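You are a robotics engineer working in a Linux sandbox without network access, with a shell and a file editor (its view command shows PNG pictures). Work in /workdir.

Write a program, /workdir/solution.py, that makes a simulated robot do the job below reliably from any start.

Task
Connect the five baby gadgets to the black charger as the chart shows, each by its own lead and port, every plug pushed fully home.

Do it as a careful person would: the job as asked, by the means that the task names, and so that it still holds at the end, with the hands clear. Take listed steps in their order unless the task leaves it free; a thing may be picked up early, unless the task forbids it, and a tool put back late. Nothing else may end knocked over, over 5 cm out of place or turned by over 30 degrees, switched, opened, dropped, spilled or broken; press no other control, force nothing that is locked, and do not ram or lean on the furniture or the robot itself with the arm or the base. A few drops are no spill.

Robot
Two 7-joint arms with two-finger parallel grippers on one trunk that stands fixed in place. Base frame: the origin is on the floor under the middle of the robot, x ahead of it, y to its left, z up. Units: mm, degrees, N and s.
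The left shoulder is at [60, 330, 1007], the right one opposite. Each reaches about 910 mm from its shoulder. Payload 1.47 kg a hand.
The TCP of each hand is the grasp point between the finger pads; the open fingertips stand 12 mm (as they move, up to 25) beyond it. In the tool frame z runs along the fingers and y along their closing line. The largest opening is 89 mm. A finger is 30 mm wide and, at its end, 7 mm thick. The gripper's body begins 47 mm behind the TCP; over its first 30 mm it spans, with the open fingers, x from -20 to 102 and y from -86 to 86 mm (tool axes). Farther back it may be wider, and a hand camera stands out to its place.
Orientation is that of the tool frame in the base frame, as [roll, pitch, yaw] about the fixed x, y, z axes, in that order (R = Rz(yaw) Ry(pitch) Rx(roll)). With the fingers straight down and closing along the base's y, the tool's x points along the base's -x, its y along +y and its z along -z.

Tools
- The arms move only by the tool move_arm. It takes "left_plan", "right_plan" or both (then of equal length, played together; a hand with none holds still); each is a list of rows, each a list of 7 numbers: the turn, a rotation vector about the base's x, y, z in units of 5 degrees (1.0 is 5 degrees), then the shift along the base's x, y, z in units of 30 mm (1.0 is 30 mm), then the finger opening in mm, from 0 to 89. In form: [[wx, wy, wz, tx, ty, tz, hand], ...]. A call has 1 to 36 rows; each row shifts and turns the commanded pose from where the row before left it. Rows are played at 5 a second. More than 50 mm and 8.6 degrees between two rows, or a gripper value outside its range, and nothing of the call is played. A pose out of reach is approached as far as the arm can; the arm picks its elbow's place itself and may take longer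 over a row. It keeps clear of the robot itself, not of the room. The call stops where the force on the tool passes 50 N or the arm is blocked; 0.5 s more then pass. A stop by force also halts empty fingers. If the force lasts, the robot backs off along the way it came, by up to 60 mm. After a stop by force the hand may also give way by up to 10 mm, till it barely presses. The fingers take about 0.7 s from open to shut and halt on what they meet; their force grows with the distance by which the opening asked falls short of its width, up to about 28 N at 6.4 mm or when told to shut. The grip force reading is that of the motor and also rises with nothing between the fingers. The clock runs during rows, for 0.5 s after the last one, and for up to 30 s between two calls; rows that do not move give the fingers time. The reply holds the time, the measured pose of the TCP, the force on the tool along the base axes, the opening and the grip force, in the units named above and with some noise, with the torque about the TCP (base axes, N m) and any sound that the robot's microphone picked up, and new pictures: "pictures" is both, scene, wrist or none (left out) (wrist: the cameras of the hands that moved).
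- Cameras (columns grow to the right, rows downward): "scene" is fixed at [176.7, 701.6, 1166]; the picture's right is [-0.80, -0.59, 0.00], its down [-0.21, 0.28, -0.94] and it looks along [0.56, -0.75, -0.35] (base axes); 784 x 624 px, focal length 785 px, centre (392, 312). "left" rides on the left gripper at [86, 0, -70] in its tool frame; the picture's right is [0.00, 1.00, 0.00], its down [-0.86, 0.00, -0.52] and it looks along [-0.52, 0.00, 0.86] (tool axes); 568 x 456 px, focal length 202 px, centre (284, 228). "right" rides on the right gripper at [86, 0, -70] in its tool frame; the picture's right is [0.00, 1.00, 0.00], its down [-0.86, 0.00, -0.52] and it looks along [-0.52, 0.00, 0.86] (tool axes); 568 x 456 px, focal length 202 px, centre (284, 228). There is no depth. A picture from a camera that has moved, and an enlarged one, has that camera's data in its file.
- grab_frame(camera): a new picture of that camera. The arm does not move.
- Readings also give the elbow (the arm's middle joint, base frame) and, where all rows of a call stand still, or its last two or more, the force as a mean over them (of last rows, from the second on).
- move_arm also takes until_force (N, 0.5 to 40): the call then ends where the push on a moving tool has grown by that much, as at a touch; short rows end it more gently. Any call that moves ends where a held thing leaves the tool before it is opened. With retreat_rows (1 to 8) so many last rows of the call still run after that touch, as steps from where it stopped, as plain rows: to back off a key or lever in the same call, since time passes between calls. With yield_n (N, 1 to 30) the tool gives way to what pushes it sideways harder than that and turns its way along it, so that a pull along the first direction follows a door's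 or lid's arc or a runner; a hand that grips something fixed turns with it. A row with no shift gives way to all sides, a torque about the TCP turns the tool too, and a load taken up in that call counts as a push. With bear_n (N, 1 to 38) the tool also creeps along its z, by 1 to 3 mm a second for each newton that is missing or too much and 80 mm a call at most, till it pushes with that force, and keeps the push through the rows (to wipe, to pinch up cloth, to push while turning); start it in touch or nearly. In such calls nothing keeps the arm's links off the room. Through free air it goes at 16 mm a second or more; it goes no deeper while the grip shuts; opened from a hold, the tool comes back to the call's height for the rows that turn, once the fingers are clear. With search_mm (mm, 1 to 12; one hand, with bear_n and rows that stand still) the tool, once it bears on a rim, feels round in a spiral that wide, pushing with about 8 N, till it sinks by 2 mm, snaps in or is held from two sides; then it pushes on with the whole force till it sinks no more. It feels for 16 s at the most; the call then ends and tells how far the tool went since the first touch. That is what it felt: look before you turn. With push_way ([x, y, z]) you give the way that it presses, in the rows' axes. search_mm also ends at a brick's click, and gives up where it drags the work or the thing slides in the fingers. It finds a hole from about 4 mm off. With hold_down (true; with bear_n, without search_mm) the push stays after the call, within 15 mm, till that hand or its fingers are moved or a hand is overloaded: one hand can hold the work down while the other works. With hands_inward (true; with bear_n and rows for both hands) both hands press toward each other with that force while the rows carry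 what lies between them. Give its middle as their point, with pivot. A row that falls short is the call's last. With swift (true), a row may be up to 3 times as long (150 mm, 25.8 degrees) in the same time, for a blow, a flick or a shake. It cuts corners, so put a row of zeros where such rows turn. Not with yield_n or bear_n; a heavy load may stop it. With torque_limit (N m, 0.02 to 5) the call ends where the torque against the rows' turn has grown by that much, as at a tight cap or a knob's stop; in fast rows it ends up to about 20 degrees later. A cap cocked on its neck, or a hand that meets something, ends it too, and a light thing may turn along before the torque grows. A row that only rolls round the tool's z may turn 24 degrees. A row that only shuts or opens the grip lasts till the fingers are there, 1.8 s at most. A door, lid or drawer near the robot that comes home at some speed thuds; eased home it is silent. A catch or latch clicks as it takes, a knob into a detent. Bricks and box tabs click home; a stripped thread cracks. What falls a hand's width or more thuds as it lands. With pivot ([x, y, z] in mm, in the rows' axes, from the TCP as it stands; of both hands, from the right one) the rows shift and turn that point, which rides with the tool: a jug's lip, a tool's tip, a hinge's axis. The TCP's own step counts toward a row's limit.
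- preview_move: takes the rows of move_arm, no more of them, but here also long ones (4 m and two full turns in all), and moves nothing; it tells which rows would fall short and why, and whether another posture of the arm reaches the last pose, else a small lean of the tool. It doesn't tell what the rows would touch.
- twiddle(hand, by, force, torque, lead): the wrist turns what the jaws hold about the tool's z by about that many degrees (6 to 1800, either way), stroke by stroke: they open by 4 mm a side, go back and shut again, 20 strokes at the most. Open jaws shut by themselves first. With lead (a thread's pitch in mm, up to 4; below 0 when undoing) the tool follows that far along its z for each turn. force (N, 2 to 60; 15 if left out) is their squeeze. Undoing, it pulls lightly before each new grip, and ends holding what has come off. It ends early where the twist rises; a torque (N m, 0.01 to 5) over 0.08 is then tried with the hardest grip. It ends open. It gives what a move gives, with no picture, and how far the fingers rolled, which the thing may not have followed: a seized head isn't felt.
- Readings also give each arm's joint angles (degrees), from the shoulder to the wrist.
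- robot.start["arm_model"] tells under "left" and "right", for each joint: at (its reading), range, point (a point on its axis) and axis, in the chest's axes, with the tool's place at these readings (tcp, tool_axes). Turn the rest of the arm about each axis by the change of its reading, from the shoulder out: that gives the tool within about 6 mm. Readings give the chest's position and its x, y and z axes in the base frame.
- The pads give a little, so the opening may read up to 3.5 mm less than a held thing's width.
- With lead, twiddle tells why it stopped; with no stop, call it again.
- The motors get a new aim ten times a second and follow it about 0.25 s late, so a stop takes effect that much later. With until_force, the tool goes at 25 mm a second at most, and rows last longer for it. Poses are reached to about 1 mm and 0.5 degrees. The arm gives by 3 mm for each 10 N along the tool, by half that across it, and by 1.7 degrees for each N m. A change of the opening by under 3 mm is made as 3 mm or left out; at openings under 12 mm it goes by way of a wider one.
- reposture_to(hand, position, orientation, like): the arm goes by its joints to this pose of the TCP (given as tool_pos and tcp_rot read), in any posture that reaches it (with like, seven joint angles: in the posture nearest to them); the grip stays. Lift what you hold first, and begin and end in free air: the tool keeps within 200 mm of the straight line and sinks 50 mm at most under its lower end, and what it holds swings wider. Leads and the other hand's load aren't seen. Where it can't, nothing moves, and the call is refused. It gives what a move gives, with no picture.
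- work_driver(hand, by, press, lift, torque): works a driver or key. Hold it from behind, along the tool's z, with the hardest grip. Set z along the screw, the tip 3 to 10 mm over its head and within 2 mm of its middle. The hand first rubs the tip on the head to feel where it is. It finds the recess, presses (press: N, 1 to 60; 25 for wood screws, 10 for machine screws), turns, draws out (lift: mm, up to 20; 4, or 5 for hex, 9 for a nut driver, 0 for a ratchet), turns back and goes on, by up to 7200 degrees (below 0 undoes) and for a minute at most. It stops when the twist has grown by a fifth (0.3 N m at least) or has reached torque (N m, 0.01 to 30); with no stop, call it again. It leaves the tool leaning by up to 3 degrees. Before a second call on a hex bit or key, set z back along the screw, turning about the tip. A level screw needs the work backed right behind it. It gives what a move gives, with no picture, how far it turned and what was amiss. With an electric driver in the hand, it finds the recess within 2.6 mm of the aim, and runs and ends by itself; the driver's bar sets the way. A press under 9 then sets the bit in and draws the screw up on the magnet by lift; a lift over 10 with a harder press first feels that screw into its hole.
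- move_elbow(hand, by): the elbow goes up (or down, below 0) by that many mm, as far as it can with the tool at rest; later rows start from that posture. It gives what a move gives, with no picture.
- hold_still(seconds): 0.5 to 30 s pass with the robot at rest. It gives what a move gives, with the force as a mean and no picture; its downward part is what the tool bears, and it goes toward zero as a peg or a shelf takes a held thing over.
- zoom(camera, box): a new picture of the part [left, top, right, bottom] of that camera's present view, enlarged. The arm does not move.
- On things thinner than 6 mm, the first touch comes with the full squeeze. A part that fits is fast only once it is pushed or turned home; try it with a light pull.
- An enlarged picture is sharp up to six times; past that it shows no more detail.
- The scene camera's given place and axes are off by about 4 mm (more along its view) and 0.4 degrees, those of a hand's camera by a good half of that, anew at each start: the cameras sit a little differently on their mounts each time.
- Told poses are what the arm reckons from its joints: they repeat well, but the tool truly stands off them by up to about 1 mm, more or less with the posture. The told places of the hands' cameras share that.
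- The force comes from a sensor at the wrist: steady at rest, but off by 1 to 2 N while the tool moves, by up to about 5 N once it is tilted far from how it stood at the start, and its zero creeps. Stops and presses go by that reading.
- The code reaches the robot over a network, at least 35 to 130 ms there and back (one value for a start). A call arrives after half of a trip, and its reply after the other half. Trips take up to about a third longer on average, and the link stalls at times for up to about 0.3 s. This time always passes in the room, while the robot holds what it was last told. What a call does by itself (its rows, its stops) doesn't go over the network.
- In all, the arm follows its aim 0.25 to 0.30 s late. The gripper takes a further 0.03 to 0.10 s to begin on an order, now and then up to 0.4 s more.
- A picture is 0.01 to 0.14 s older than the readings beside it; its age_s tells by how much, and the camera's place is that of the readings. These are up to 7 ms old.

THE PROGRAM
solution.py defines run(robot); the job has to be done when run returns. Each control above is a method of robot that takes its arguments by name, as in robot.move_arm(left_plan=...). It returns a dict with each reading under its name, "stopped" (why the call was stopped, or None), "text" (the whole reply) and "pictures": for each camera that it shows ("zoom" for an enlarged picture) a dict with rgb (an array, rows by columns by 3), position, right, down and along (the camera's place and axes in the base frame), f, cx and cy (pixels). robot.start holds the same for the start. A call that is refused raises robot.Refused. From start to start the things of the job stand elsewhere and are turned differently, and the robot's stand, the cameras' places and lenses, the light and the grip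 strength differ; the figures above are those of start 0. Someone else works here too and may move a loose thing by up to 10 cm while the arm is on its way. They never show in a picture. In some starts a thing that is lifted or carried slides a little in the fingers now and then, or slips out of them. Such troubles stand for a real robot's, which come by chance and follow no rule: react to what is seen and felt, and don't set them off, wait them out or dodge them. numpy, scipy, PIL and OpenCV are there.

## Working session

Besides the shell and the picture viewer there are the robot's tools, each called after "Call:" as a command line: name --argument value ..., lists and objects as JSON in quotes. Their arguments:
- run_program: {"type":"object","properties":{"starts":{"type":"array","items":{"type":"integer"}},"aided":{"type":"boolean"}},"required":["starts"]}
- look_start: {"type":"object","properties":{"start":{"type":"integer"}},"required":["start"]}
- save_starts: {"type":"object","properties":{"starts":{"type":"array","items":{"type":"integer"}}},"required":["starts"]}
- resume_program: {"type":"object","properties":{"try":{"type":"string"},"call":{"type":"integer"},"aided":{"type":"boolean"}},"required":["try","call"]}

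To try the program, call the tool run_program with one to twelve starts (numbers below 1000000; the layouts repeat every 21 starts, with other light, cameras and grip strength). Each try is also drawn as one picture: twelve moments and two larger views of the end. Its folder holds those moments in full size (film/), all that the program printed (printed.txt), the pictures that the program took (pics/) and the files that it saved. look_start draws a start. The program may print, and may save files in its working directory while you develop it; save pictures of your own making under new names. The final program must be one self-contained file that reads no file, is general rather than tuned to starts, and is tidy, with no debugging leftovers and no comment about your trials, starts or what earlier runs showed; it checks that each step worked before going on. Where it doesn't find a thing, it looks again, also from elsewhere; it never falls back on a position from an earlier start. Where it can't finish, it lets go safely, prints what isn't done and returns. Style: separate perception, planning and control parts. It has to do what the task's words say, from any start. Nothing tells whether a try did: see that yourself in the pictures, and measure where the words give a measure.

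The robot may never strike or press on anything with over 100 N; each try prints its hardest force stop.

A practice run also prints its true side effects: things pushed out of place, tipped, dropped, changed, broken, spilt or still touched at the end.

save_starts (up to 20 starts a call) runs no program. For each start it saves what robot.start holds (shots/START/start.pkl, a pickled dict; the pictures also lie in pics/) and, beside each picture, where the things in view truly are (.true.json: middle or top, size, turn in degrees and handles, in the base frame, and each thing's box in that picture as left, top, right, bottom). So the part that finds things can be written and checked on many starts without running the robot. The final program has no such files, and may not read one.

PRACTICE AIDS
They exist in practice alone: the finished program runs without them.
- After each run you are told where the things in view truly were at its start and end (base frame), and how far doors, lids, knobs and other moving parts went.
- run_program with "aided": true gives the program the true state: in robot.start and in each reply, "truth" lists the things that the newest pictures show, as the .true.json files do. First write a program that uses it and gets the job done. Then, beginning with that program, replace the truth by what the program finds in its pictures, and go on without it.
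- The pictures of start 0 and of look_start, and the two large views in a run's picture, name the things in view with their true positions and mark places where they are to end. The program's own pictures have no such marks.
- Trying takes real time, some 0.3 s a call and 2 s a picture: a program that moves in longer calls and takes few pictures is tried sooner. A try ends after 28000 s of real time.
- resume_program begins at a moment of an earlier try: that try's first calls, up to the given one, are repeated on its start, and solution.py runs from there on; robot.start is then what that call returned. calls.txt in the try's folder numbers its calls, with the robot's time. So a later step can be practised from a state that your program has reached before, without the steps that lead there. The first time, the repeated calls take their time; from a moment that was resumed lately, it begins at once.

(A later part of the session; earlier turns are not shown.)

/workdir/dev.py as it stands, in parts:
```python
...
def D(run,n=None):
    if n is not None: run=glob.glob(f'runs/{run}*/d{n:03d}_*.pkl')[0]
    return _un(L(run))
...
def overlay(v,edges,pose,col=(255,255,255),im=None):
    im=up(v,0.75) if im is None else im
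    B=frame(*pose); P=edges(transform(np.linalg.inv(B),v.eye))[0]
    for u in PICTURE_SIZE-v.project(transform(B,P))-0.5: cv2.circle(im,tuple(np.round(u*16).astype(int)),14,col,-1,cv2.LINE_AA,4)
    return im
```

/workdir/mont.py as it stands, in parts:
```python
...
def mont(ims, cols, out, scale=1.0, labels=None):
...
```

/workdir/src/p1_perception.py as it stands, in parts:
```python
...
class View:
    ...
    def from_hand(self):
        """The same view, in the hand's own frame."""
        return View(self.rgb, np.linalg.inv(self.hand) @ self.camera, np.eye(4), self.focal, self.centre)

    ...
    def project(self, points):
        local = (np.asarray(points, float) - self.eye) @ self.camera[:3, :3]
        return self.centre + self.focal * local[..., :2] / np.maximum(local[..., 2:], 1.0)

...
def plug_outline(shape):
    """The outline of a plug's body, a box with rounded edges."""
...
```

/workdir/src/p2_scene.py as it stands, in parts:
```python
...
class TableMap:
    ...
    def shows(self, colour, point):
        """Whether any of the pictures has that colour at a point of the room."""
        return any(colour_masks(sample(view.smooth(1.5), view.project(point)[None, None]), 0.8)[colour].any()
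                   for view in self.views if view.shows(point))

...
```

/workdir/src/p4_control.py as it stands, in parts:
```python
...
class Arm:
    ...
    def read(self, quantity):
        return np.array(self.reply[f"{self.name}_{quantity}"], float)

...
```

```bash
cd /workdir && cat src/p5_job.py; cat src/devtail.py
```

```text
# ---------------------------------------------------------------------------------------------
# The job
# ---------------------------------------------------------------------------------------------

MOST_TRIES = 7
MOST_BROKEN_ROUNDS = 8


class Job:
    def __init__(self, robot):
        self.arms = {1: Arm(robot, "left"), -1: Arm(robot, "right")}
        self.table = None
        self.bench = None
        self.leads = []
        self.row_in_doubt = False
        self.setbacks = 0

    @property
    def connections(self):
        return [end for lead in self.leads for end in lead.ends]

    @property
    def empty_sockets(self):
        taken = [connection.socket for connection in self.connections if connection.home]
        return [socket for socket in self.bench.sockets if socket not in taken]

    # Moving the hands about

    def lookout(self, side, y=None):
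        y = self.bench.middle + side * 250 if y is None else y
        return np.array([self.bench.face(y) - 50, y, self.bench.table + 230, 0, -5, 0])

    def place_hands(self, poses, settle=0):
        """Brings the hands of {side: pose} to these poses in free air, however their yaw is wound."""
        goals = {}
        for side, pose in poses.items():
            arm = self.arms[side]
            goal = shifted(pose, yaw=unwrap(pose[3], arm.pose[3]) - pose[3])
            goals[arm] = goal if strain(side, goal) < 0.6 else np.array(pose, float)
        for arm in move_together(goals, settle):
            if not arm.reposture(poses[arm.side]):
                raise Setback(f"the {arm.name} hand can't reach its lookout")

    def untwist_arms(self):
        """Brings an arm that has wound itself into an awkward posture back to the plain one."""
        rests = {side: shifted(self.lookout(side), x=-110, z=40) for side in self.arms}
        for side, arm in self.arms.items():
            if arm.is_contorted:
                self.place_hands(rests)
                arm.reposture(rests[side])

    def make_room(self, arm, poses):
        """Moves the other hand out of the way of these poses."""
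        other = self.arms[-arm.side]
        nearest = max(other.side * transform(frame(*pose), (0, 0, up))[1] for pose in poses for up in (0, 200))
        if other.side * other.pose[1] < nearest + 290:
            self.place_hands({other.side: self.lookout(other.side, other.side * (nearest + 300))})

    def choose_arm(self, paths):
        """An arm that can follow one of the paths, and that path with its yaw wound to suit the arm."""
        for side, path in ways_to_reach(paths)[:6]:
            self.make_room(self.arms[side], path)
            if self.arms[side].can_follow(*path):
                return self.arms[side], path
        raise Setback("neither arm reaches it")

    def set_down(self, arm):
        """Lays what a hand grips on the table, clear of the sockets, and lets go."""
        back = shifted(arm.pose, x=min(self.bench.face(arm.pose[1]) - 70 - arm.pose[0], 0))
        height = hand_hull(back, arm.width)[:, 2].min() - self.bench.table
        arm.feel(back, force=HARDEST_TUG, pace=SLOW)
        arm.feel(shifted(arm.pose, z=1 - height), force=3, pace=SLOW)
        arm.grip(arm.width + 12)

    def withdraw(self, arm):
        """Takes a hand up and away from the things on the table, empty, and opens it."""
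        if arm.opening == 0:
            self.set_down(arm)
        if arm.pose[2] < self.bench.table + 150:
            clear = pose_of(frame(*arm.pose) @ frame(z=25), arm.pose[3])
            clear = raised(clear, max(self.bench.table + 75 - clear[2], 0))
            back = min(self.bench.face(clear[1]) - 70, clear[0])
            arm.move(clear, pace=CAREFUL, within=40)
            arm.move(np.array([back, clear[1], self.bench.table + 170, clear[3], 5, 0]), within=np.inf)
        arm.opening = WIDE_OPEN

    # Getting to know the table

    def get_bearings(self):
        """Checks the cameras against the fingers and finds the height of the table."""
        height = min(arm.robot.start[f"{arm.name}_tool_pos"][2] for arm in self.arms.values()) - 40
        unchecked = list(self.arms.values())
        for ahead, aside in ((550, 210), (510, 150), (590, 270), (550, 100)):
            poses = {side: np.array([ahead, side * aside, height, 0, -20, 0]) for side in self.arms}
            for side, arm in self.arms.items():
                arm.reposture(poses[side])
            self.place_hands(poses, settle=1)
            for arm in list(unchecked):
                arm.correction = np.eye(4)
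                view = arm.look(transform(frame(*arm.pose), (0, 0, 5)), 2.25)
                correction = camera_correction(view, arm.width)
                note("correction", arm.name, None if correction is None else pose_of(correction)); dump("cal", view=view, op=arm.read("grip_width"))  #DEV
                if correction is not None:
                    arm.correction = correction
                    unchecked.remove(arm)
            table = table_height(*(arm.look() for arm in self.arms.values()))
            note("table", table)  #DEV
            if table is not None and not unchecked:
                return table
        raise Setback("the leads or the fingers could not be made out")

    def row_scans(self, table, ahead, middle):
        """Gives the empty sockets that are seen along the row, each time from other places."""
        for back, shift in ((0, 0), (35, 40), (-25, -40), (70, -20)):
            views = []
            for step in (-140, 0, 140):
                self.place_hands({side: (ahead - 115 - back, middle + shift + side * 210 + step, table + 190, 0, 12, 0)
                                  for side in self.arms}, settle=1)
                views += [arm.look((ahead, arm.pose[1], table + 10), 2.0) for arm in self.arms.values()]
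            sockets = find_sockets(views, table)
            note("sockets", *[(k.kind[0], k.position.round(1).tolist()) for k in sockets]); dump("row", views=views, table=table)  #DEV
            yield sockets
            if sockets:
                ahead = np.median([socket.position[0] for socket in sockets])

    def find_row(self, table):
        for sockets in self.row_scans(table, ahead=690, middle=0):
            if sockets:
                x, _, z = np.median([socket.position for socket in sockets], axis=0)
                bench = Bench(z - SOCKET_HEIGHT, [socket for socket in sockets if abs(socket.position[0] - x) < 40
                                                  and abs(socket.position[2] - z) < 3])
                if len(bench.ports) == len(bench.gadgets) == len(LEAD_COLOURS):
                    return bench
        raise Setback("not all sockets were found")

    def update_row(self):
        """Measures the empty sockets anew."""
        bench = self.bench
        for found in self.row_scans(bench.table, bench.line[1], bench.middle):
            if bench.relocate(self.empty_sockets, found):
                return
        raise Setback("not all sockets were found again")

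    def seat(self, position):
        """Slides a gadget, or the charger, back till it stands square against the rail."""
        x, y, _ = position
        arm = self.arms[1 if y > 0 else -1]
        before = np.array([x - 42, y, self.bench.table + 49, unwrap(0, arm.pose[3]), 25, 0])
        above = shifted(before, x=-25, z=45)
        self.make_room(arm, [before])
        arm.move(shifted(above, z=max(arm.pose[2] - above[2] - 60, 0)), above, before, opening=40)
        arm.feel(shifted(before, x=150), force=20, pace=(4, 1))
        note("  seat", position, arm.pose, arm.read("ft_force"))  #DEV
        arm.move(shifted(arm.pose, x=-12), above)

    def square_row(self, sockets):
        """Seats the things that these sockets belong to, and again any that still stand out."""
        bench = self.bench
        for _ in range(3):
            things = [socket for socket in bench.gadgets if socket in sockets and socket in self.empty_sockets]
            if any(port in sockets for port in bench.ports):
                things += [bench.ports[index] for index in (2, 1, 3, 0, 4) if bench.ports[index] in self.empty_sockets][:1]
            if not things:
                return
            for side, arm in self.arms.items():
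                for socket in sorted(things, key=lambda socket: abs(socket.position[1])):
                    if (socket.position[1] > 0) == (side > 0):
                        self.seat(socket.position)
                self.withdraw(arm)
            self.update_row()
            sockets = bench.standing_out

    def read_leads(self):
        arm, bench = self.arms[1], self.bench
        y = bench.ports[2].position[1]
        for aside, up, tilt in ((70, 330, 42), (130, 350, 45), (20, 310, 48)):
            pose = np.array([bench.face(y) - 75, y + aside, bench.table + up, 0, tilt, 0])
            self.make_room(arm, [pose])
            self.place_hands({1: pose})
            view = arm.look((bench.face(y) + 190, y, bench.table + 220), 2.0)
            dump("chart", view=view)  #DEV
            chart = read_chart(view)
            leads = chart and assign_sockets(chart, bench)
            if leads:
                return leads
        raise Setback("the chart could not be read")

    def survey(self):
        """Maps the leads on the table, from other places after each setback."""
        bench = self.bench
        aside, back = ((0, 0), (50, 20), (-50, -10))[self.setbacks % 3]
        self.untwist_arms()
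        self.place_hands({side: shifted(self.lookout(side), x=-back, y=aside) for side in self.arms})
        views = [arm.look((bench.face(arm.pose[1]) - 120, arm.pose[1] + half, bench.table), 2.4)
                 for arm in self.arms.values() for half in (-150, 150)]
        face = bench.face(bench.middle)
        dump("survey", views=views, bench=bench, leads=self.leads)  #DEV
        return TableMap(views, bench.table, (face - 260, bench.middle - 560), (face - 4, bench.middle + 560))

    def look_down(self, arm, grasp_pose, point):
        """Maps the table round a point, from above the pose in which the hand is to take hold there."""
        over = raised(grasp_pose, 110)
        arm.move(shifted(over, z=60), over, opening=50, settle=1)
        high = np.minimum(point[:2] + 110, (self.bench.face(point[1]) - 3, np.inf))
        return TableMap([arm.look(point[:3], 2.8)], self.bench.table, point[:2] - 110, high)

    # Laying a lead out better

    def drag(self, drag, table_map):
        """Takes a lead by its cord and shifts it over the table."""
        bench, colour = self.bench, drag.lead.colour
        grasps = [plan_cord_grasp(table_map, colour, drag.grip, heading, bench) for heading in (0, 180)]
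        arm, (_, pose, _) = self.choose_arm([[raised(grasp.pose, 170), grasp.pose, drag_goal(grasp.pose, drag.shift, bench)]
                                             for grasp in grasps if grasp])
        note("pick", "Drag", colour, arm.name, drag.grip, drag.shift, pose)  #DEV
        near = self.look_down(arm, pose, np.append(drag.grip, bench.table))
        grasp = plan_cord_grasp(near, colour, drag.grip, pose[3], bench)
        if grasp is None:
            dump("lost", views=near.views, plug=drag.grip, colour=colour, bench=bench)  #DEV
            raise Setback("there is no bare cord to take")
        arm.land(grasp)
        arm.close(CORD_THICKNESS)
        note("  cord", arm.width); dump("cord", view=arm.look(arm.pose[:3] - (0, 0, 20), 4))  #DEV
        if not 0.5 < arm.width < CORD_THICKNESS + 2:
            arm.grip(grasp.opening)
            raise Setback("the fingers are not closed on the cord alone")
        arm.carry(drag_goal(arm.pose, (0, 0), bench), drag_goal(arm.pose, drag.shift, bench))
        self.set_down(arm)

    def roll_over(self, plug):
        """Lays a plug that stands on its side on its broad face."""
        arm, (high, start, *rolling, resting) = self.choose_arm(rolling_paths(plug, self.bench))
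        note("  roll", arm.name, start, resting)  #DEV
        arm.move(high, raised(start, 30), opening=PLUG_THICKNESS + 12)
        if arm.feel(start, force=3, pace=SLOW):
            raise Setback("the fingers came down on something")
        arm.grip(0)
        if abs(arm.width - PLUG_THICKNESS) > 2:
            note("  width", arm.width)  #DEV
            raise Setback("the fingers are not closed on the plug alone")
        for pose in rolling:
            if arm.feel(pose, force=8, pace=CAREFUL):
                note("  roll stopped", arm.pose, arm.read("ft_force"), arm.reply["stopped"])  #DEV
                break
            dump("roll", view=arm.look())  #DEV
        arm.feel(resting, force=3, pace=CREEP)
        # The lower finger stays where it is as the hand opens, and is then drawn from under the plug.
        _, across, up = frame(*arm.pose)[:3, :3].T
        opened = shifted(arm.pose, *(4.5 * np.sign(across[2]) * across))
        arm.opening = PLUG_THICKNESS + 8
        arm.press(opened, opened, opened, shifted(opened, *(30 * up[:2]), 3))

    # Making a connection

    def inspect(self, arm, lead, plug, grasp):
        """Looks at a plug from above and from close by; gives its shape, its pose and a map round it."""
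        near = self.look_down(arm, grasp.pose, plug)
        seen = [sighting for sighting in near.plugs(lead.colour) if np.linalg.norm(sighting.pose[:2] - plug[:2]) < 25]
        if not seen:
            dump("lost", views=near.views, plug=plug, colour=lead.colour, bench=self.bench)  #DEV
            raise Setback("it is no longer where it was")
        sighting, views = seen[0], list(near.views)
        sighting.pose[3] = unwrap(sighting.pose[3], plug[3], 180)
        sizes = [end.size for end in lead.ends if not end.home]
        shape, plug, support = fit_lying_plug(views, sighting, sizes)
        over = plan_grasp(plug, shape.width, GRASP_TILT[shape.size], self.bench)
        if over is not None:
            arm.move(raised(over.pose, 30), opening=over.opening + 8, settle=2)
            views.append(arm.look(plug[:3], 5.0))
            shape, plug, support = fit_lying_plug(views, sighting, sizes)
        dump("lying", views=views, sighting=sighting, bench=self.bench, shape=shape, plug=plug)  #DEV
        if support < 0.35:
            raise Setback("it can't be made out")
        if lies_across(views[-1], lead.colour, shape, plug):
            raise Setback("another lead lies on it")
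        return shape, plug, near

    def close_on(self, arm, colour, shape, plug, opening):
        """Grips the plug between the fingers, once more if it doesn't sit where it should."""
        height = arm.pose[2]
        for _ in range(3):
            arm.close(shape.width)
            view = arm.look(transform(frame(*arm.pose), (0, 0, -FINGER_REACH)), 5.0)
            hold = Hold(arm, colour, shape, pose_of(np.linalg.inv(view.hand) @ frame(*plug)))
            hold.measure(view)
            if 2.5 < hold.sticks_out < 8:
                break
            note("  regrip", hold.sticks_out)  #DEV
            plug = hold.plug
            arm.press(shifted(arm.pose, z=height - arm.pose[2]), pace=CREEP)
            arm.grip(opening)
            arm.press(advanced(arm.pose, hold.sticks_out - PLUG_STICKS_OUT), pace=CREEP)
        else:
            raise Setback("it keeps shifting as the fingers close")
        if not hold.is_sound:
            raise Setback("it sits badly in the fingers")
        return hold

    def plug_in(self, hold, connection, turn):
        """Carries a held plug to its socket, pushes it home and lets go."""
        arm, bench, socket = hold.arm, self.bench, connection.socket
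        tip = TIP_LENGTH[socket.kind]

        def hand_at(position, gap):
            return hold.hand_for(plug_in_socket(position, bench.yaw, tip + gap), turn)

        lifted = raised(advanced(arm.pose, -10), 22)
        arm.press(advanced(arm.pose, -10, 5), lifted)
        arm.carry(*carry_path(lifted, hand_at(socket.position, STAND_OFF), bench))
        for _ in range(3):
            arm.move(hand_at(socket.position, STAND_OFF), pace=SLOW, settle=2, within=4)
            view = arm.look(0.6 * hold.plug[:3] + 0.4 * socket.position, 4.6)
            if not (hold.measure(view) and hold.is_sound):
                raise Setback("it has shifted in the fingers")
            position = refine_socket(view, socket, bench.yaw)
            if position is None:
                self.row_in_doubt = True
                raise Setback("its socket is not where it was")
            bench.slide(socket, position[1])
            insertion = Insertion(arm)
            for gap in (14, 5):
                arm.move(hand_at(position, gap), pace=SLOW, within=4)
            note("  aim", hand_at(position, 0)[0] % 100, arm.measured(turn) - hand_at(position, 5)); mark("before push")  #DEV
            if insertion.find_opening() and (insertion.push_home(HARDEST_GRIPPED_PUSH, tip + 20) or insertion.is_stuck()):
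                connection.home = True
                connection.snapped = arm.heard_snap or insertion.shove()
                arm.grip(hold.shape.width + 8)
                return
            dump("missed", view=arm.look(position, 6))  #DEV
            arm.press(shifted(arm.pose, x=-20))
        self.row_in_doubt = True
        raise Setback("it did not go into its socket")

    def connect(self, lead, connection, sighting):
        """One try at a plug: it ends at home, or lying on the table for the next try."""
        bench, tilt = self.bench, GRASP_TILT[connection.size]
        plug = np.array([*sighting.pose[:3], unwound_yaw(lead, connection, sighting.pose[3]), 0, 0])
        grasp = plan_grasp(plug, PLUG_WIDTH[connection.size], tilt, bench)
        if grasp is None:
            raise Setback("there is no room for the fingers")
        arm, path = self.choose_arm([connecting_path(plug, grasp, connection.socket, bench)])
        turn = path[1][3] - grasp.pose[3]
        note("pick", connection, arm.name, turn)  #DEV
        plug[3] += turn
        grasp.pose = path[1]
        shape, plug, near = self.inspect(arm, lead, plug, grasp)
        if shape.on_side and not (connection.socket.kind == "round" and lead.other(connection).home):
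            self.withdraw(arm)
            self.roll_over(plug)
            return
        lead.known_sizes.append((plug[:2], shape.size))
        if shape.size != connection.size:
            note("PRINT other one")  #DEV
            return
        grasp = plan_grasp(plug, shape.width, tilt, bench, *other_leads(near, lead.colour))
        if grasp is None:
            raise Setback("there is no room for the fingers")
        arm.land(grasp)
        self.plug_in(self.close_on(arm, lead.colour, shape, plug, grasp.opening), connection, turn)

    # The whole

    def prepare(self):
        self.table = self.table or self.get_bearings()
        self.bench = self.bench or self.find_row(self.table)
        self.square_row(self.bench.sockets)
        self.leads = self.read_leads()

    def act(self, table_map, sightings, places):
        """Does what is best done next, and remembers where that fails."""
        action = Forecast(self.leads, places, table_map, self.bench).next_action()
        if isinstance(action, Drag):
            lead, place = action.lead, action.grip
            lead.drags += 1
        else:
            lead, place = next(lead for lead in self.leads if action in lead.ends), places[action]
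            action.tries += 1
        try:
            if isinstance(action, Drag):
                self.drag(action, table_map)
            elif action in sightings:
                self.connect(lead, action, sightings[action])
            else:
                raise Setback("its plug is not to be seen")
        except Setback as setback:
            self.setbacks += 1
            lead.bad_places.append(place)
            print(f"{lead}: {setback}")

    def clear_hands(self):
        for arm in self.arms.values() if self.bench else ():
            self.withdraw(arm)

    def round(self):
        """Surveys the table and does one thing; tells whether there was anything left to try."""
        self.clear_hands()
        if not self.leads:
            self.prepare()
        checkpoint(self)  #DEV
        if self.row_in_doubt:
            self.row_in_doubt = False
            self.update_row()
            self.square_row(self.bench.standing_out)
        table_map = self.survey()
        sightings = {end: seen for lead in self.leads for end, seen in match_plugs(lead, table_map).items()}
        note("survey", *[f"{c.size[0]}{c.colour[0]}{s.pose[[0, 1, 3]].round().astype(int).tolist()}{s.breadth:.0f}" for c, s in sightings.items()])  #DEV
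        if all(end.home or end.tries >= MOST_TRIES for end in self.connections):
            return False
        places = {end: place for lead in self.leads for end, place in plug_places(lead, sightings, table_map).items()
                  if end.tries < MOST_TRIES}
        if not places:
            raise Setback("the loose leads are not to be seen")
        self.act(table_map, sightings, places)
        return True

    def work(self):
        for _ in range(MOST_BROKEN_ROUNDS):
            try:
                while self.round():
                    pass
                return
            except Setback as setback:
                self.setbacks += 1
                print(setback)

    def finish(self):
        """Leaves the hands empty and clear, and tells what isn't done."""
        try:
            self.clear_hands()
        except Setback as setback:
            print(setback)
        undone = [str(end) for end in self.connections if not (end.home and end.snapped)] if self.leads else ["all plugs"]
        print("Not pushed home: " + ", ".join(undone) if undone else "All ten plugs are home.")


def run(robot):
    job = Job(robot)
    restore(job)  #DEV
    job.work()
    job.finish()


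import pickle as _pk, io as _io, sys as _sys, base64 as _b64, traceback as _tb
np.set_printoptions(suppress=True, linewidth=250, precision=1)
CAP = 1000
_S = dict(n=0, calls=0, t=0)
def _plain(o):
    if isinstance(o, (list, tuple)): return [_plain(x) for x in o]
    if isinstance(o, dict): return {k: _plain(v) for k, v in o.items()}
    if isinstance(o, View): return dict(_c='View', **{**vars(o), 'rgb': cv2.imencode('.png', o.rgb, [cv2.IMWRITE_PNG_COMPRESSION, 1])[1]})
    if hasattr(o, '__dataclass_fields__'): return dict(_c=type(o).__name__, **_plain(vars(o)))
    return o
def note(*a):
    with open('log.txt', 'a') as f: print(f"[{_S['calls']} {_S['t']:.0f}s]", *[round(x, 2) if isinstance(x, float) else x for x in a], file=f)
def mark(s): note('  @', s)
def dump(name, **k):
    _S['n'] += 1; _pk.dump(_plain(k), open('d%03d_%s.pkl' % (_S['n'], name), 'wb')); note('    dump', _S['n'], name)
def extra(r): return [x for x in r['text'].split('\n') if not x.startswith(('left_', 'right_', 'chest', 't:'))]
def _state(job):
    ix = lambda k: [i for i, s in enumerate(job.bench.sockets) if s is k][0]
    return dict(corr={s: a.correction.tolist() for s, a in job.arms.items()}, table=float(job.bench.table), sockets=[(s.position.tolist(), s.kind) for s in job.bench.sockets],
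                leads=[(l.colour, float(l.length), [(c.size, ix(c.socket), c.home) for c in l.ends]) for l in job.leads])
def checkpoint(job):
    with open('states.txt', 'a') as f: print(_S['calls'], repr(_state(job)), file=f)
    note('== checkpoint')
    if _S['t'] > CAP: raise SystemError('time cap')
def restore(job):
    if RESUME is None: return False
    for s, c in RESUME['corr'].items(): job.arms[s].correction = np.array(c)
    job.bench = Bench(RESUME['table'], [Socket(np.array(p), k) for p, k in RESUME['sockets']]); so = job.bench.sockets
    job.leads = [Lead(c, tuple(Connection(c, z, so[i], h, h) for z, i, h in ends), n) for c, n, ends in RESUME['leads']]
    return True
class _Proxy:
    def __init__(s, r): s._r = r; s.start = dict(r.start); s.Refused = r.Refused
    def __getattr__(s, n):
        f = getattr(s._r, n)
        def g(**k):
            try: r = f(**k)
            finally: _S['calls'] += 1
            _S['t'] = r.get('t', _S['t']) or _S['t']
            if 'heard' in r.get('text', '') and 'heard: snap\n' not in r['text']+'\n': note('  HEARD', [x for x in r['text'].split('\n') if 'heard' in x])
            return r
        return g
_run = run
_print = print
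def print(*a, **k):
    if 'file' not in k: note('PRINT', *a)
    _print(*a, **k)
def run(robot):
    p = _Proxy(robot)
    if RESUME is not None:
        p.start['pictures'] = {h: dict(f=202.2, cx=284.0, cy=228.0) for h in ('left', 'right')}
        if 'left_tool_pos' not in p.start: p.start.update({k: v for k, v in robot.hold_still(seconds=0.5).items() if k != 'pictures'})
    try: _run(p)
    except SystemError: note('PRINT time cap')
    except Exception:
        note(_tb.format_exc()); raise
```

```bash
cd /workdir && ls runs | tail -30; cat ev.py; cat lg.sh; cat dev.py; cat forces.py; cat show.py; python ev.py 015
```

```text
009_start7
009_start8
010_start0
010_start4
011_start0
012_start0
012_start12
012_start13
012_start19
012_start4
012_start5
013_start13
014_start0
014_start12
014_start13
014_start19
014_start4
014_start5
015_start1
015_start10
015_start11
015_start13
015_start15
015_start16
015_start17
015_start20
015_start3
015_start5
015_start6
015_start9
import re,sys,glob
short={'the fingers came down on something':'ONTOP','the fingers were held up beside it':'HELDUP','another lead lies on it':'COVERED','it has shifted in the fingers':'SHIFTED','it did not go into its socket':'NOTIN','neither arm reaches':'REACH','the fingers are not closed on the plug alone':'WIDTH','its lead caught on something':'CAUGHT','it slipped out of the fingers':'SLIP','it is no longer where it was':'GONE','the fingers are not closed on the cord alone':'CORDW','its socket is not where it was':'SOCKET'}
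for run in sorted(glob.glob(f'runs/{sys.argv[1]}*')):
    out=[];t=0
    for l in open(run+'/log.txt'):
        m=re.match(r'\[(\d+) (\d+)s\] (.*)',l)
        if not m: out.append('TB'); break
        n,t,x=m.groups()
        if x.startswith('pick '):
            w=x.split(); out.append(f"| {n}:{w[1][0].upper()}{w[2][0]}{'m' if 'MOVE' in x else ''}")
        elif x.startswith('PRINT'):
            y=x.split(': ',1)[-1]; out.append(short.get(y,'SHORT' if 'did not get' in y else y[:30]))
        elif x.strip().startswith('push') and ' True ' in x: out.append('ok')
        elif x.strip().startswith('drag '): out.append('drag')
        elif x.strip().startswith('carry stopped'): out.append('c!')
        elif x.strip().startswith('regrip'): out.append('rg')
        elif x.startswith('DONE'): out.append(x)
    print(run[5:],t+'s',*out)
#!/bin/bash
# usage: lg.sh run from_call to_call [extra grep -v]
awk -v a=$2 -v b=$3 '{n=substr($1,2)+0} n>=a && n<=b' runs/$1/log.txt | grep -v "dump\|checkpoint\|@ before${4:+\\|$4}" | sed -E 's/np.float64\(([0-9.-]{1,5})[0-9]*\)/\1/g; s/array//g; s/ +/ /g; s/stopped in row [0-9]+ \((left|right) hand\): //; s/the force on the tool changed by as much as.*/UF/; s/Grasp\(pose=//; s/landing_opening/lo/; s/\[ /[/g' | cut -c1-230
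from util import L,glob,bgr,mont
import json,time,pickle
import sys
for _f in sorted(glob.glob('src/p[0-9]*.py')): exec(compile(open(_f).read(),_f,'exec'))
np.set_printoptions(suppress=True,linewidth=170,precision=2)
def truth(s):
    T={}
    for f in glob.glob(f'shots/{s%21}/pics/*.true.json'):
        for t in json.load(open(f))['things']: T[t['name']]=t
    return T
PAL=dict(red=(0,0,255),yellow=(0,255,255),green=(0,255,0),blue=(255,80,0),purple=(255,0,255))
def drawmap(m,k=1):
    a=np.ascontiguousarray(m.rgb[...,::-1].astype(np.uint8)); b=np.zeros_like(a)
    for c in PAL: b[m.masks[c]]=PAL[c]
    b=cv2.resize(b,None,fx=k,fy=k,interpolation=0); a=cv2.resize(a,None,fx=k,fy=k)
    for c in PAL:
        for s in m.plugs(c):
            u=(s.pose[:2]-m.origin)[::-1]*k; d=np.array([np.sin(np.radians(s.pose[3])),np.cos(np.radians(s.pose[3]))])*25*k
            cv2.arrowedLine(b,tuple(u.astype(int)),tuple((u+d).astype(int)),(255,255,255),1)
    return a[::-1,::-1].copy(),b[::-1,::-1].copy()
def note(*a): pass
def dump(*a,**k): pass
def _un(o):
    if isinstance(o,list): return [_un(x) for x in o]
    if isinstance(o,dict):
        d={k:_un(v) for k,v in o.items() if k!='_c'}
        if o.get('_c')=='View': d['rgb']=cv2.imdecode(d['rgb'],1)
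        if '_c' in o:
            x=object.__new__(globals()[o['_c']]); vars(x).update(d); return x
        return d
    return o
def D(run,n=None):
    if n is not None: run=glob.glob(f'runs/{run}*/d{n:03d}_*.pkl')[0]
    return _un(L(run))
def up(v,gamma=1):
    im=v.rgb[::-1,::-1,::-1].copy()
    return im if gamma==1 else (255*(im/255.)**gamma).astype(np.uint8)
def overlay(v,edges,pose,col=(255,255,255),im=None):
    im=up(v,0.75) if im is None else im
    B=frame(*pose); P=edges(transform(np.linalg.inv(B),v.eye))[0]
    for u in PICTURE_SIZE-v.project(transform(B,P))-0.5: cv2.circle(im,tuple(np.round(u*16).astype(int)),14,col,-1,cv2.LINE_AA,4)
    return im
import re,sys,glob
for run in sorted(glob.glob(f'runs/{sys.argv[1]}*')):
    out=[];sup=[]
    for l in open(run+'/log.txt'):
        if '] pick' in l: w=l.split(); p=w[3][0].upper()+w[4][0]; sup=[]; feel=0
        if '   held' in l: sup.append(float(l.split()[-1]))
        if '   feel' in l: feel+=1
        if 'adv 32' in l:
            f=[int(x.split('/')[1]) for x in l.split() if '/' in x]
            out.append(f"{p}{max(f,default=0)}"+('' if '*' in l or not f else 'X')+(f'f{feel}' if feel else '')+(f'({min(sup)})' if min(sup)<0.9 else ''))
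    print(run[9:],*out)
exec(open('dev.py').read())
def surveys(run,cols=2,out='v/a.png',k=0.85,pick=None):
    ims=[];lb=[]
    for i,f in enumerate(sorted(glob.glob(f'runs/{run}*/d*_survey.pkl'))):
        if pick is not None and i not in pick: continue
        d=D(f); b=d['bench']; face=b.face(b.middle)
        m=TableMap(d['views'],b.table,(face-260,b.middle-480),(face+25,b.middle+480))
        ims.append(np.clip(m.rgb[::-1,::-1,::-1],0,255).astype(np.uint8)); lb.append(f.split('/')[-1][:4])
    mont(ims,cols,out,k,lb)
if __name__=='__main__':
    surveys(sys.argv[1],pick=eval(sys.argv[2]) if len(sys.argv)>2 else None)
015_start1 729s | 59:Dg | 80:Ly ok | 161:Sy ok | 200:Sb ok | 241:Lb ok | 281:Dr | 304:Lr ok | 342:Sr ok | 383:Dg | 405:Dg | 427:Lp ok | 466:Sp ok | 503:Sg ok | 540:Lg ok PRINT All ten plugs are home.
015_start10 151s PRINT the chart could not be r SHORT SHORT SHORT SHORT SHORT SHORT SHORT SHORT all plugs
015_start11 694s | 59:Db | 82:Dr | 104:Db | 125:Dy | 146:Sr ok | 188:Lr ok | 227:Sg ok | 265:Lg ok | 303:Ly ok | 341:Sy ok | 378:Sp ok | 416:Lp ok | 455:Lb ok | 494:Sb ok PRINT All ten plugs are home.
015_start13 926s | 60:Dg | 82:Db | 104:Dy | 125:Dg | 146:Dy | 167:Db | 188:Dg | 209:Dy | 230:Ly ok | 267:Sy ok | 307:Lb ok | 345:Sb ok | 384:Lr ok | 423:Sr the right hand was stopped | 443:Dr | 465:Sr ok | 505:Lg ok | 543:Sg ok | 582:Sp ok | 620:Lp ok PRINT All ten plugs are home.
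015_start15 622s | 82:Db | 104:Dg | 125:Sy ok | 164:Ly ok | 204:Lb ok | 243:Sb ok | 285:Lr ok | 326:Sr ok | 367:Sp ok | 406:Sg ok | 444:Lg ok | 485:Lp ok PRINT All ten plugs are home.
015_start16 859s | 57:Dr | 79:Db CORDW | 97:Dr | 118:Dr | 139:Dr | 161:Ly the right hand was stopped | 185:Dy | 208:Db neither arm reaches it neither arm reaches it neither arm reaches it neither arm reaches it neither arm reaches it neither arm reaches it neither arm reaches it | 300:Sr ok | 342:Sg ok | 380:Db | 401:Lg ok | 442:Db | 463:Ly ok | 501:Sy ok | 539:Sp ok | 578:Lp ok | 618:Lb ok | 658:Sb ok large red plug
015_start17 807s | 59:Ly | 209:Sy ok | 247:Sb ok | 287:Lb the left hand was stopped | 309:Lb the left hand was stopped | 329:Db | 350:Lb ok | 388:Dg | 410:Lr ok | 449:Sr ok | 490:Lp ok | 526:Sp ok | 563:Sg ok | 600:Dg | 622:Lg ok large yellow plug
015_start20 630s | 59:Dg | 81:Db | 103:Ly ok | 145:Sy ok | 184:Lb ok | 223:Sb ok | 263:Lr ok | 304:Sr | 373:Lg ok | 413:Sg ok | 450:Sp ok | 487:Lp ok small red plug
015_start3 663s | 59:Dg CORDW | 77:Dg | 99:Ly ok | 140:Sy ok | 178:Sb ok | 219:Lb ok | 259:Sr ok | 300:Dr | 322:Dr | 345:Lr ok | 384:Sg ok | 423:Lg ok | 462:Lp ok | 503:Sp ok PRINT All ten plugs are home.
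015_start5 1024s | 59:Sg | 91:Dg | 113:Dy | 135:Db | 157:Lr ok | 196:Sr there is no room for the finge neither arm reaches it | 215:Dr | 236:Sr there is no room for the finge | 249:Dr ONTOP | 263:Sr there is no room for the finge | 276:Dr | 297:Lg ok | 336:Sr ok | 378:Sg ok | 417:Db | 438:Db | 460:Db | 481:Ly ok | 522:Sy ok | 559:Sb | 589:Sb ok | 630:Lb c! c! CAUGHT there is no room for the finge there is no room for the finge there is no room for the finge | 673:Lb ok | 713:Sp ok | 752:Lp ok PRINT time cap
015_start6 573s | 59:Dg | 80:Sy ok | 117:Ly ok | 155:Sb ok | 195:Lb ok | 236:Lr ok | 294:Sr ok | 332:Sp ok | 368:Lp ok | 407:Sg ok | 443:Lg ok PRINT All ten plugs are home.
015_start9 676s | 57:Dg | 78:Ly ok | 118:Dr | 140:Sy ok | 180:Sb ok | 221:Lb ok | 261:Sr ok | 302:Dr | 325:Dr CORDW | 343:Dr CORDW | 360:Lr ok | 401:Sg ok | 438:Lg ok | 479:Lp ok | 518:Sp ok PRINT All ten plugs are home.
```

```bash
cd /workdir && ./lg.sh 015_start17 59 209 "feel " | head -70; echo; ./lg.sh 015_start20 304 373 "feel " | head -50
```

```text
[59 81s] pick large yellow plug left 360.0
[62 94s] fits 0.89 l0 [628.7, 112.2, 745.8, 275.1, -0.7, -1.8] 0.56 s0 [628.6, 112.9, 746.9, 264.5, -0.8, -4.9]
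[64 96s] fits 0.87 l0 [628.5, 112.6, 746.6, 275.7, -2.4, -0.2] 0.53 s0 [628.4, 113.2, 747.2, 265.4, -1.4, -4.9]
[67 100s] touch True 0.67 [0.2 -0.2 0.7] ([626.3, 119.6, 766.6, 275.7, 4. , 4. ]), opening=23.41, cost=3.400)
[70 103s] held 18.3 was [6.2 -0. -21.4 0. -6.4 -3.9] is [6. -0. -21.5 0. -6.2 -4.1] 0.99
[76 114s] held 17.9 was [6. -0. -21.5 0. -6.2 -0. ] is [6.4 -0. -21. -0. -5.9 0.1] 0.63
[76 114s] socket 1 [-0. 0.1 0. ] 0.94
[78 116s] aim 59.54 [-0.1 -0.2 -0.2 -0.2 -0. 0. ]
[81 119s] adv 1.5 56.6/-0/0,-0 58.2/1/0,-0 59.4/3/1,-2
[83 120s] adv 12 59.8/10/2,1 59.9/14/2,3
[120 152s] held 17.9 was [6.4 -0. -21. -0. -5.9 0. ] is [6.3 0. -21.1 -0. -6. 0.1] 0.64
[120 152s] socket 1 [-0. 0.2 -0.1] 0.95
[122 155s] aim 59.58 [-0.4 -0. 0.5 -0.3 -0.1 -0.3]
[125 158s] adv 1.5 56.6/-0/-0,-0 58.4/1/-0,-0 59.4/2/0,-2
[127 159s] adv 12 59.9/8/1,-1 60.0/16/2,3
[164 191s] held 17.9 was [6.3 0. -21.1 -0. -6. 0. ] is [6.2 0. -21.2 -0. -6. 0.1] 0.65
[164 191s] socket 1 [-0. 0.2 -0.1] 0.94
[166 193s] aim 59.63 [-0.1 0.4 0.2 0.1 0.5 -0.1]
[168 195s] adv 1.5 56.6/0/0,-0 58.5/2/-0,-0
[169 196s] adv 12 59.6/4/-0,-3
[176 202s] adv 32.0 59.9/9/0,1 60.0/15/0,3 60.1/21/2,5 60.0/26/2,6 61.6/25/1,5 61.8/30/2,5 63.2/33/2,4
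[177 203s] push False e63.2/1/0,-0 17.9
[179 205s] stuck True e63.2/1/0,-0 e61.8/-2/0,-2 e61.6/0/0,0
[199 224s] adv 43.0 26.8/0/0,-0 29.2/0/-0,0 31.6/0/-0,0 33.9/0/-0,0 35.8/0/0,0 37.8/1/0,0 39.0/4/0,1 39.6/8/1,2 39.7/13/1,2 39.9/16/2,3 40.1/21/2,3 40.2/24/1,4 40.3/28/2,4 40.8/32/2,4 41.2/37/3,5 41.3/40/2,4 41.5/44/3,4
[200 226s] push False e40.9/5/2,2 7.4
[208 233s] survey sy[599, 394, 78]14 lb[587, -109, -88]17 sb[570, 315, 87]14 lg[547, 212, 94]18 sg[592, -208, -77]14 lr[630, -33, 86]18 sr[618, -327, -91]14 lp[527, 101, 97]18 sp[581, -339, -85]13
[208 233s] order y:s0.0 b:l1.0/s0.4 r:l0.5/s0.9 g:l4.7/s0.3 p:l0.0/s0.0
[209 233s] pick small yellow plug left 0.0

[304 391s] pick small red plug right 0.0
[306 398s] fits 0.86 s0 [595.4, -232.5, 745.7, -69.6, -0.6, -2.8] 0.63 s1 [594.6, -230.6, 747.7, -72.4, 1.0, -10.7]
[308 399s] fits 0.76 s0 [595.6, -232.3, 746.0, -69.7, -1.8, -3.3] 0.36 s1 [596.0, -231.3, 745.9, -68.8, -2.7, -0.7]
[311 404s] touch True 0.46 [0. 0.3 0.9] ([592. , -222.6, 766.9, -69.7, 12. , 0. ]), opening=26.0, cost=5.937)
[314 407s] held 14.3 was [4.7 -0. -23.5 0. -14.1 -3.3] is [6. -0. -22.1 -0. -12.9 1.6] 0.77
[320 418s] held 14.3 was [6. -0. -22.1 -0. -12.9 1.6] is [6. -0. -22. -0. -12.9 2.6] 0.8
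[320 418s] socket 1 [-0. 0.2 0.5] 0.95
[322 420s] aim 54.74 [-0.1 0.2 0.2 -0.3 0.2 -0. ]
[325 422s] adv 1.5 51.6/0/-0,-0 53.3/0/0,0 55.6/2/-0,3
[326 423s] adv 12 57.0/4/-0,2
[335 430s] adv 32.0 58.0/6/-1,3 58.7/9/-2,3 59.7/11/-1,3 60.0/15/-2,3 60.4/20/-3,5 60.9/23/-3,5 61.3/27/-3,6 61.5/30/-3,5 61.9/33/-3,6
[336 432s] push False e61.9/1/1,0 14.1
[338 433s] stuck True e61.9/1/1,0 e60.1/-2/-0,-0 e60.1/-2/-1,-0
[363 456s] adv 43.0 25.2/-0/0,0 27.8/-0/0,0 30.0/-0/0,0 32.1/0/0,0 34.3/0/0,0 35.7/2/-0,0 37.0/4/0,0 37.1/8/-1,1 37.3/12/-1,0 37.8/15/-1,0 38.5/18/-2,0 38.8/21/-2,2 39.1/25/-2,2 39.4/30/-3,2 39.5/32/-4,2 39.5/37/-4,4 39.6/38/-3,3 
[364 458s] push False e40.0/4/-1,1 7.9
[372 463s] survey lg[569, 48, 92]17 sg[592, -374, -89]14 lp[508, 77, 95]18 sp[548, -365, -85]14
[372 463s] order g:l0.1/s0.5 p:l0.2/s0.1
[373 463s] pick large green plug left 0.0
```

```bash
cd /workdir && python forces.py 015; python forces.py 014; grep -h "dump" runs/015_start17/log.txt | awk '{n=substr($1,2)+0} n>=59 && n<=209'; grep -h "dump" runs/015_start20/log.txt | awk '{n=substr($1,2)+0} n>=304 && n<=373'
```

```text
start1 Ly20f32 Sy16 Sb21 Lb20(0.66) Lr20 Sr20 Lp15 Sp8 Sg20 Lg13
start10
start11 Sr20 Lr21 Sg18 Lg16 Ly12 Sy12(0.89) Sp17 Lp20 Lb20 Sb11
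start13 Ly11 Sy16 Lb12 Sb11 Lr15 Sr15 Lg12(0.79) Sg17 Sp14 Lp21f32
start15 Sy14 Ly16 Lb17 Sb23 Lr22 Sr18 Sp17 Sg14 Lg18 Lp20
start16 Sr23 Sg12(0.89) Lg20 Ly12 Sy13 Sp17 Lp15 Lb22 Sb11
start17 Ly33Xf64(0.63) Sy15 Sb16 Lb13 Lr13 Sr20 Lp13 Sp15 Sg15 Lg21
start20 Ly16 Sy13 Lb12 Sb16 Lr20 Sr33X(0.77) Lg22 Sg14 Sp11 Lp20
start3 Ly19 Sy10 Sb20 Lb17 Sr15 Lr16 Sg9 Lg11 Lp20 Sp11
start5 Lr16 Lg14 Sr13 Sg12 Ly22 Sy10 Sb20 Lb24 Sp16 Lp15
start6 Sy8 Ly16 Sb14 Lb16 Lr34X Lr16 Sr11 Sp8 Lp18 Sg10 Lg27
start9 Ly16 Sy14 Sb18 Lb13 Sr11 Lr18 Sg8 Lg22 Lp16 Sp9
start0 Sy14 Ly23 Sb17 Lb12 Lr12 Sr20 Sp15 Lp13 Lg11 Sg23
start12 Ly19 Sy10 Sb9 Lb18 Lr14f32 Sr16 Lg18 Sg12 Sp13 Lp20
start13
start19 Sy15 Ly18(0.67) Sb22 Lb14 Lr23 Sr8 Lg21 Sg13 Sp13 Lp21f22
start4 Ly15 Sy10 Sb18(0.86) Lb24 Lr16f32 Sr19 Sg12 Lg22 Lp19 Sp8
start5 Sb20 Lb22 Ly20 Sy13 Lr15 Sr15(0.89) Lg16 Sg12 Sp16 Lp14
[64 96s]     dump 7 lying
[70 103s]     dump 8 held
[76 114s]     dump 9 held
[117 149s]     dump 10 missed
[120 152s]     dump 11 held
[161 187s]     dump 12 missed
[164 191s]     dump 13 held
[208 233s]     dump 14 survey
[308 399s]     dump 31 lying
[314 407s]     dump 32 held
[320 418s]     dump 33 held
[372 463s]     dump 34 survey
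```

```bash
cd /workdir && cat > t.py <<'E'
exec(open('dev.py').read())
ims=[];lb=[]
for run,n in (('015_start17',8),('015_start17',9),('015_start20',32),('015_start20',33)):
    d=D(run,n); v=d['view'].from_hand()
    ims.append(overlay(v,plug_outline(d['shape']),d['pose'])); lb.append(f'{run} {n}')
mont(ims,2,'v/a.png',1.3,lb)
E
python t.py; for r in "015_start1 80 161" "015_start13 620 700" "014_start12 0 999" "014_start4 0 999" "014_start19 0 999"; do set -- $r; echo == $1; ./lg.sh $1 $2 $3 "feel " | grep -B9 -A7 "^.*adv 12.*" | awk 'BEGIN{RS="pick"} gsub(/socket 1/,"socket 1")>1 {print}' | grep "held\|socket\|aim\|adv\|plug"; done
```

```text
== 015_start1
 large yellow plug left 360.0
[90 126s] held 18.9 was [5.6 -0. -25. 0. -4.1 -7.8] is [5.5 -0. -25.1 0. -4.1 -7.9] 0.99
[96 137s] held 18.9 was [5.5 -0. -25.1 0. -4.1 -7.9] is [5.6 0. -25. 0. -4. -7.3] 0.94
[96 137s] socket 1 [-0. 0.8 -0.5] 0.95
[98 139s] aim 11.64 [0.7 -0.5 0.5 -0.3 -0.3 -0. ]
[100 141s] adv 1.5 9.2/0/0,-0 10.5/3/0,1
[102 142s] adv 12 10.9/8/1,2 11.2/16/2,5
[139 172s] held 18.9 was [5.6 0. -25. 0. -4. -7.3] is [5.5 -0. -25. -0. -3.9 -7.1] 0.99
[139 172s] socket 1 [-0. -0.3 -0.7] 0.95
[141 175s] aim 11.69 [0.5 0.1 -0.4 -0.1 0.1 -0.2]
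[143 176s] adv 1.5 9.0/0/0,-0 10.1/3/0,1
[144 177s] adv 12 11.3/7/1,2
[149 181s] adv 32.0 12.2/11/2,3 13.6/14/1,4 14.6/17/2,4 14.8/20/2,3 18.4/16/1,2*
== 015_start13
 large purple plug left 0.0
[630 854s] held 18.0 was [6.8 -0. -21.6 0. -5.4 0. ] is [6.8 0. -21.5 0. -5. -0. ] 0.98
[636 866s] held 18.0 was [6.8 0. -21.5 0. -5. -0. ] is [7. 0. -21.4 0. -5.2 -0.1] 0.96
[636 866s] socket 1 [-0. -0.1 0.6] 0.98
[638 869s] aim 59.21 [0.1 0. -0.2 -0.3 -0.1 0. ]
[641 871s] adv 1.5 56.3/0/0,-0 58.4/0/-1,1 58.6/6/1,3
[643 873s] adv 12 58.8/9/2,4 59.1/13/4,4
[680 905s] held 18.0 was [7. 0. -21.4 0. -5.2 -0. ] is [7. 0. -21.4 0. -5.2 -0.1] 0.97
[680 905s] socket 1 [-0. 0.1 1. ] 0.99
[682 908s] aim 59.25 [-0.4 -0.3 0. 0.2 -0.2 0.1]
[685 911s] adv 1.5 57.1/-0/0,-0 58.2/1/0,1 58.9/3/0,2
[687 912s] adv 12 59.7/8/3,3 60.6/12/4,5
[692 917s] adv 32.0 60.7/13/4,4 62.1/14/4,3 63.1/16/4,3 63.3/21/4,3 67.1/16/1,1*
== 014_start12
== 014_start4
== 014_start19
```

View /workdir/v/a.png

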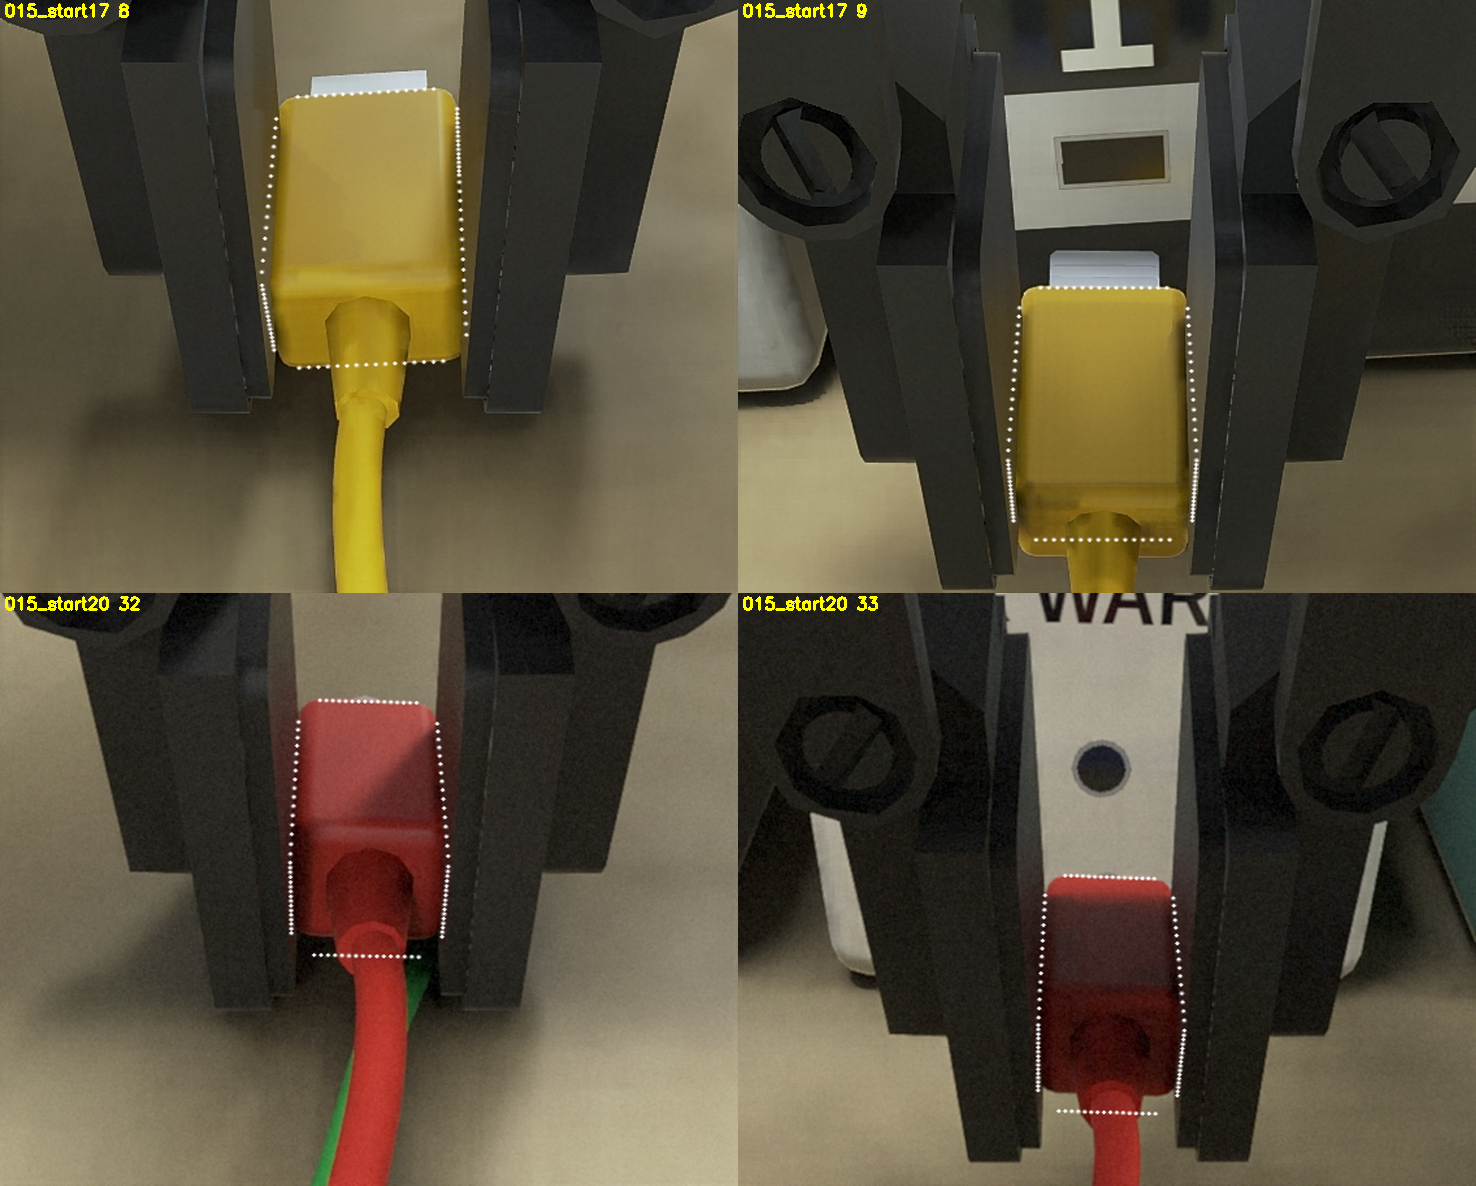

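```bash
cd /workdir && ls runs/015_start17 | head -20; ls runs/015_start17/film; cat runs/015_start17/printed.txt | tail -30 | cut -c1-250; sed -n '165,202p' runs/015_start17/calls.txt | cut -c1-200 | head -12
```

```text
calls.txt
d001_cal.pkl
d002_cal.pkl
d003_row.pkl
d004_row.pkl
d005_chart.pkl
d006_survey.pkl
d007_lying.pkl
d008_held.pkl
d009_held.pkl
d010_missed.pkl
d011_held.pkl
d012_missed.pkl
d013_held.pkl
d014_survey.pkl
d015_lying.pkl
d016_held.pkl
d017_held.pkl
d018_survey.pkl
d019_lying.pkl
00_0s.png
01_36s.png
02_62s.png
03_103s.png
04_145s.png
05_199s.png
06_248s.png
07_345s.png
08_481s.png
09_626s.png
10_696s.png
11_807s.png
blue lead: the left hand was stopped
blue lead: the left hand was stopped
Not pushed home: large yellow plug
165 192.4 s move_arm
166 193.4 s move_arm
167 194.3 s move_arm
168 195.1 s move_arm
169 196.0 s move_arm
170 196.8 s move_arm
171 197.7 s move_arm
172 198.6 s move_arm
173 199.4 s move_arm
174 200.3 s move_arm
175 201.1 s move_arm
176 202.0 s move_arm
```

```bash
cd /workdir && cat > t.py <<'E'
exec(open('dev.py').read())
ims=[];lb=[]
for run,ns,colour,size in (('015_start17',(14,18),'yellow','large'),('015_start20',(34,38),'red','small')):
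  for n in ns:
    d=D(run,n)
    end=[e for l in d['leads'] for e in l.ends if e.colour==colour and e.size==size][0]
    v=min([v for v in d['views'] if v.shows(end.seat,30)],key=lambda v:np.linalg.norm(v.eye-end.seat))
    u=v.project(end.seat).astype(int); im=v.rgb[max(u[1]-60,0):u[1]+60,max(u[0]-70,0):u[0]+70][::-1,::-1,::-1]
    ims.append(cv2.resize(im,(560,480),interpolation=cv2.INTER_CUBIC)); lb.append(f'{run} {n}')
mont(ims,2,'v/a.png',1,lb)
E
python t.py
```

```text
(no output)
```

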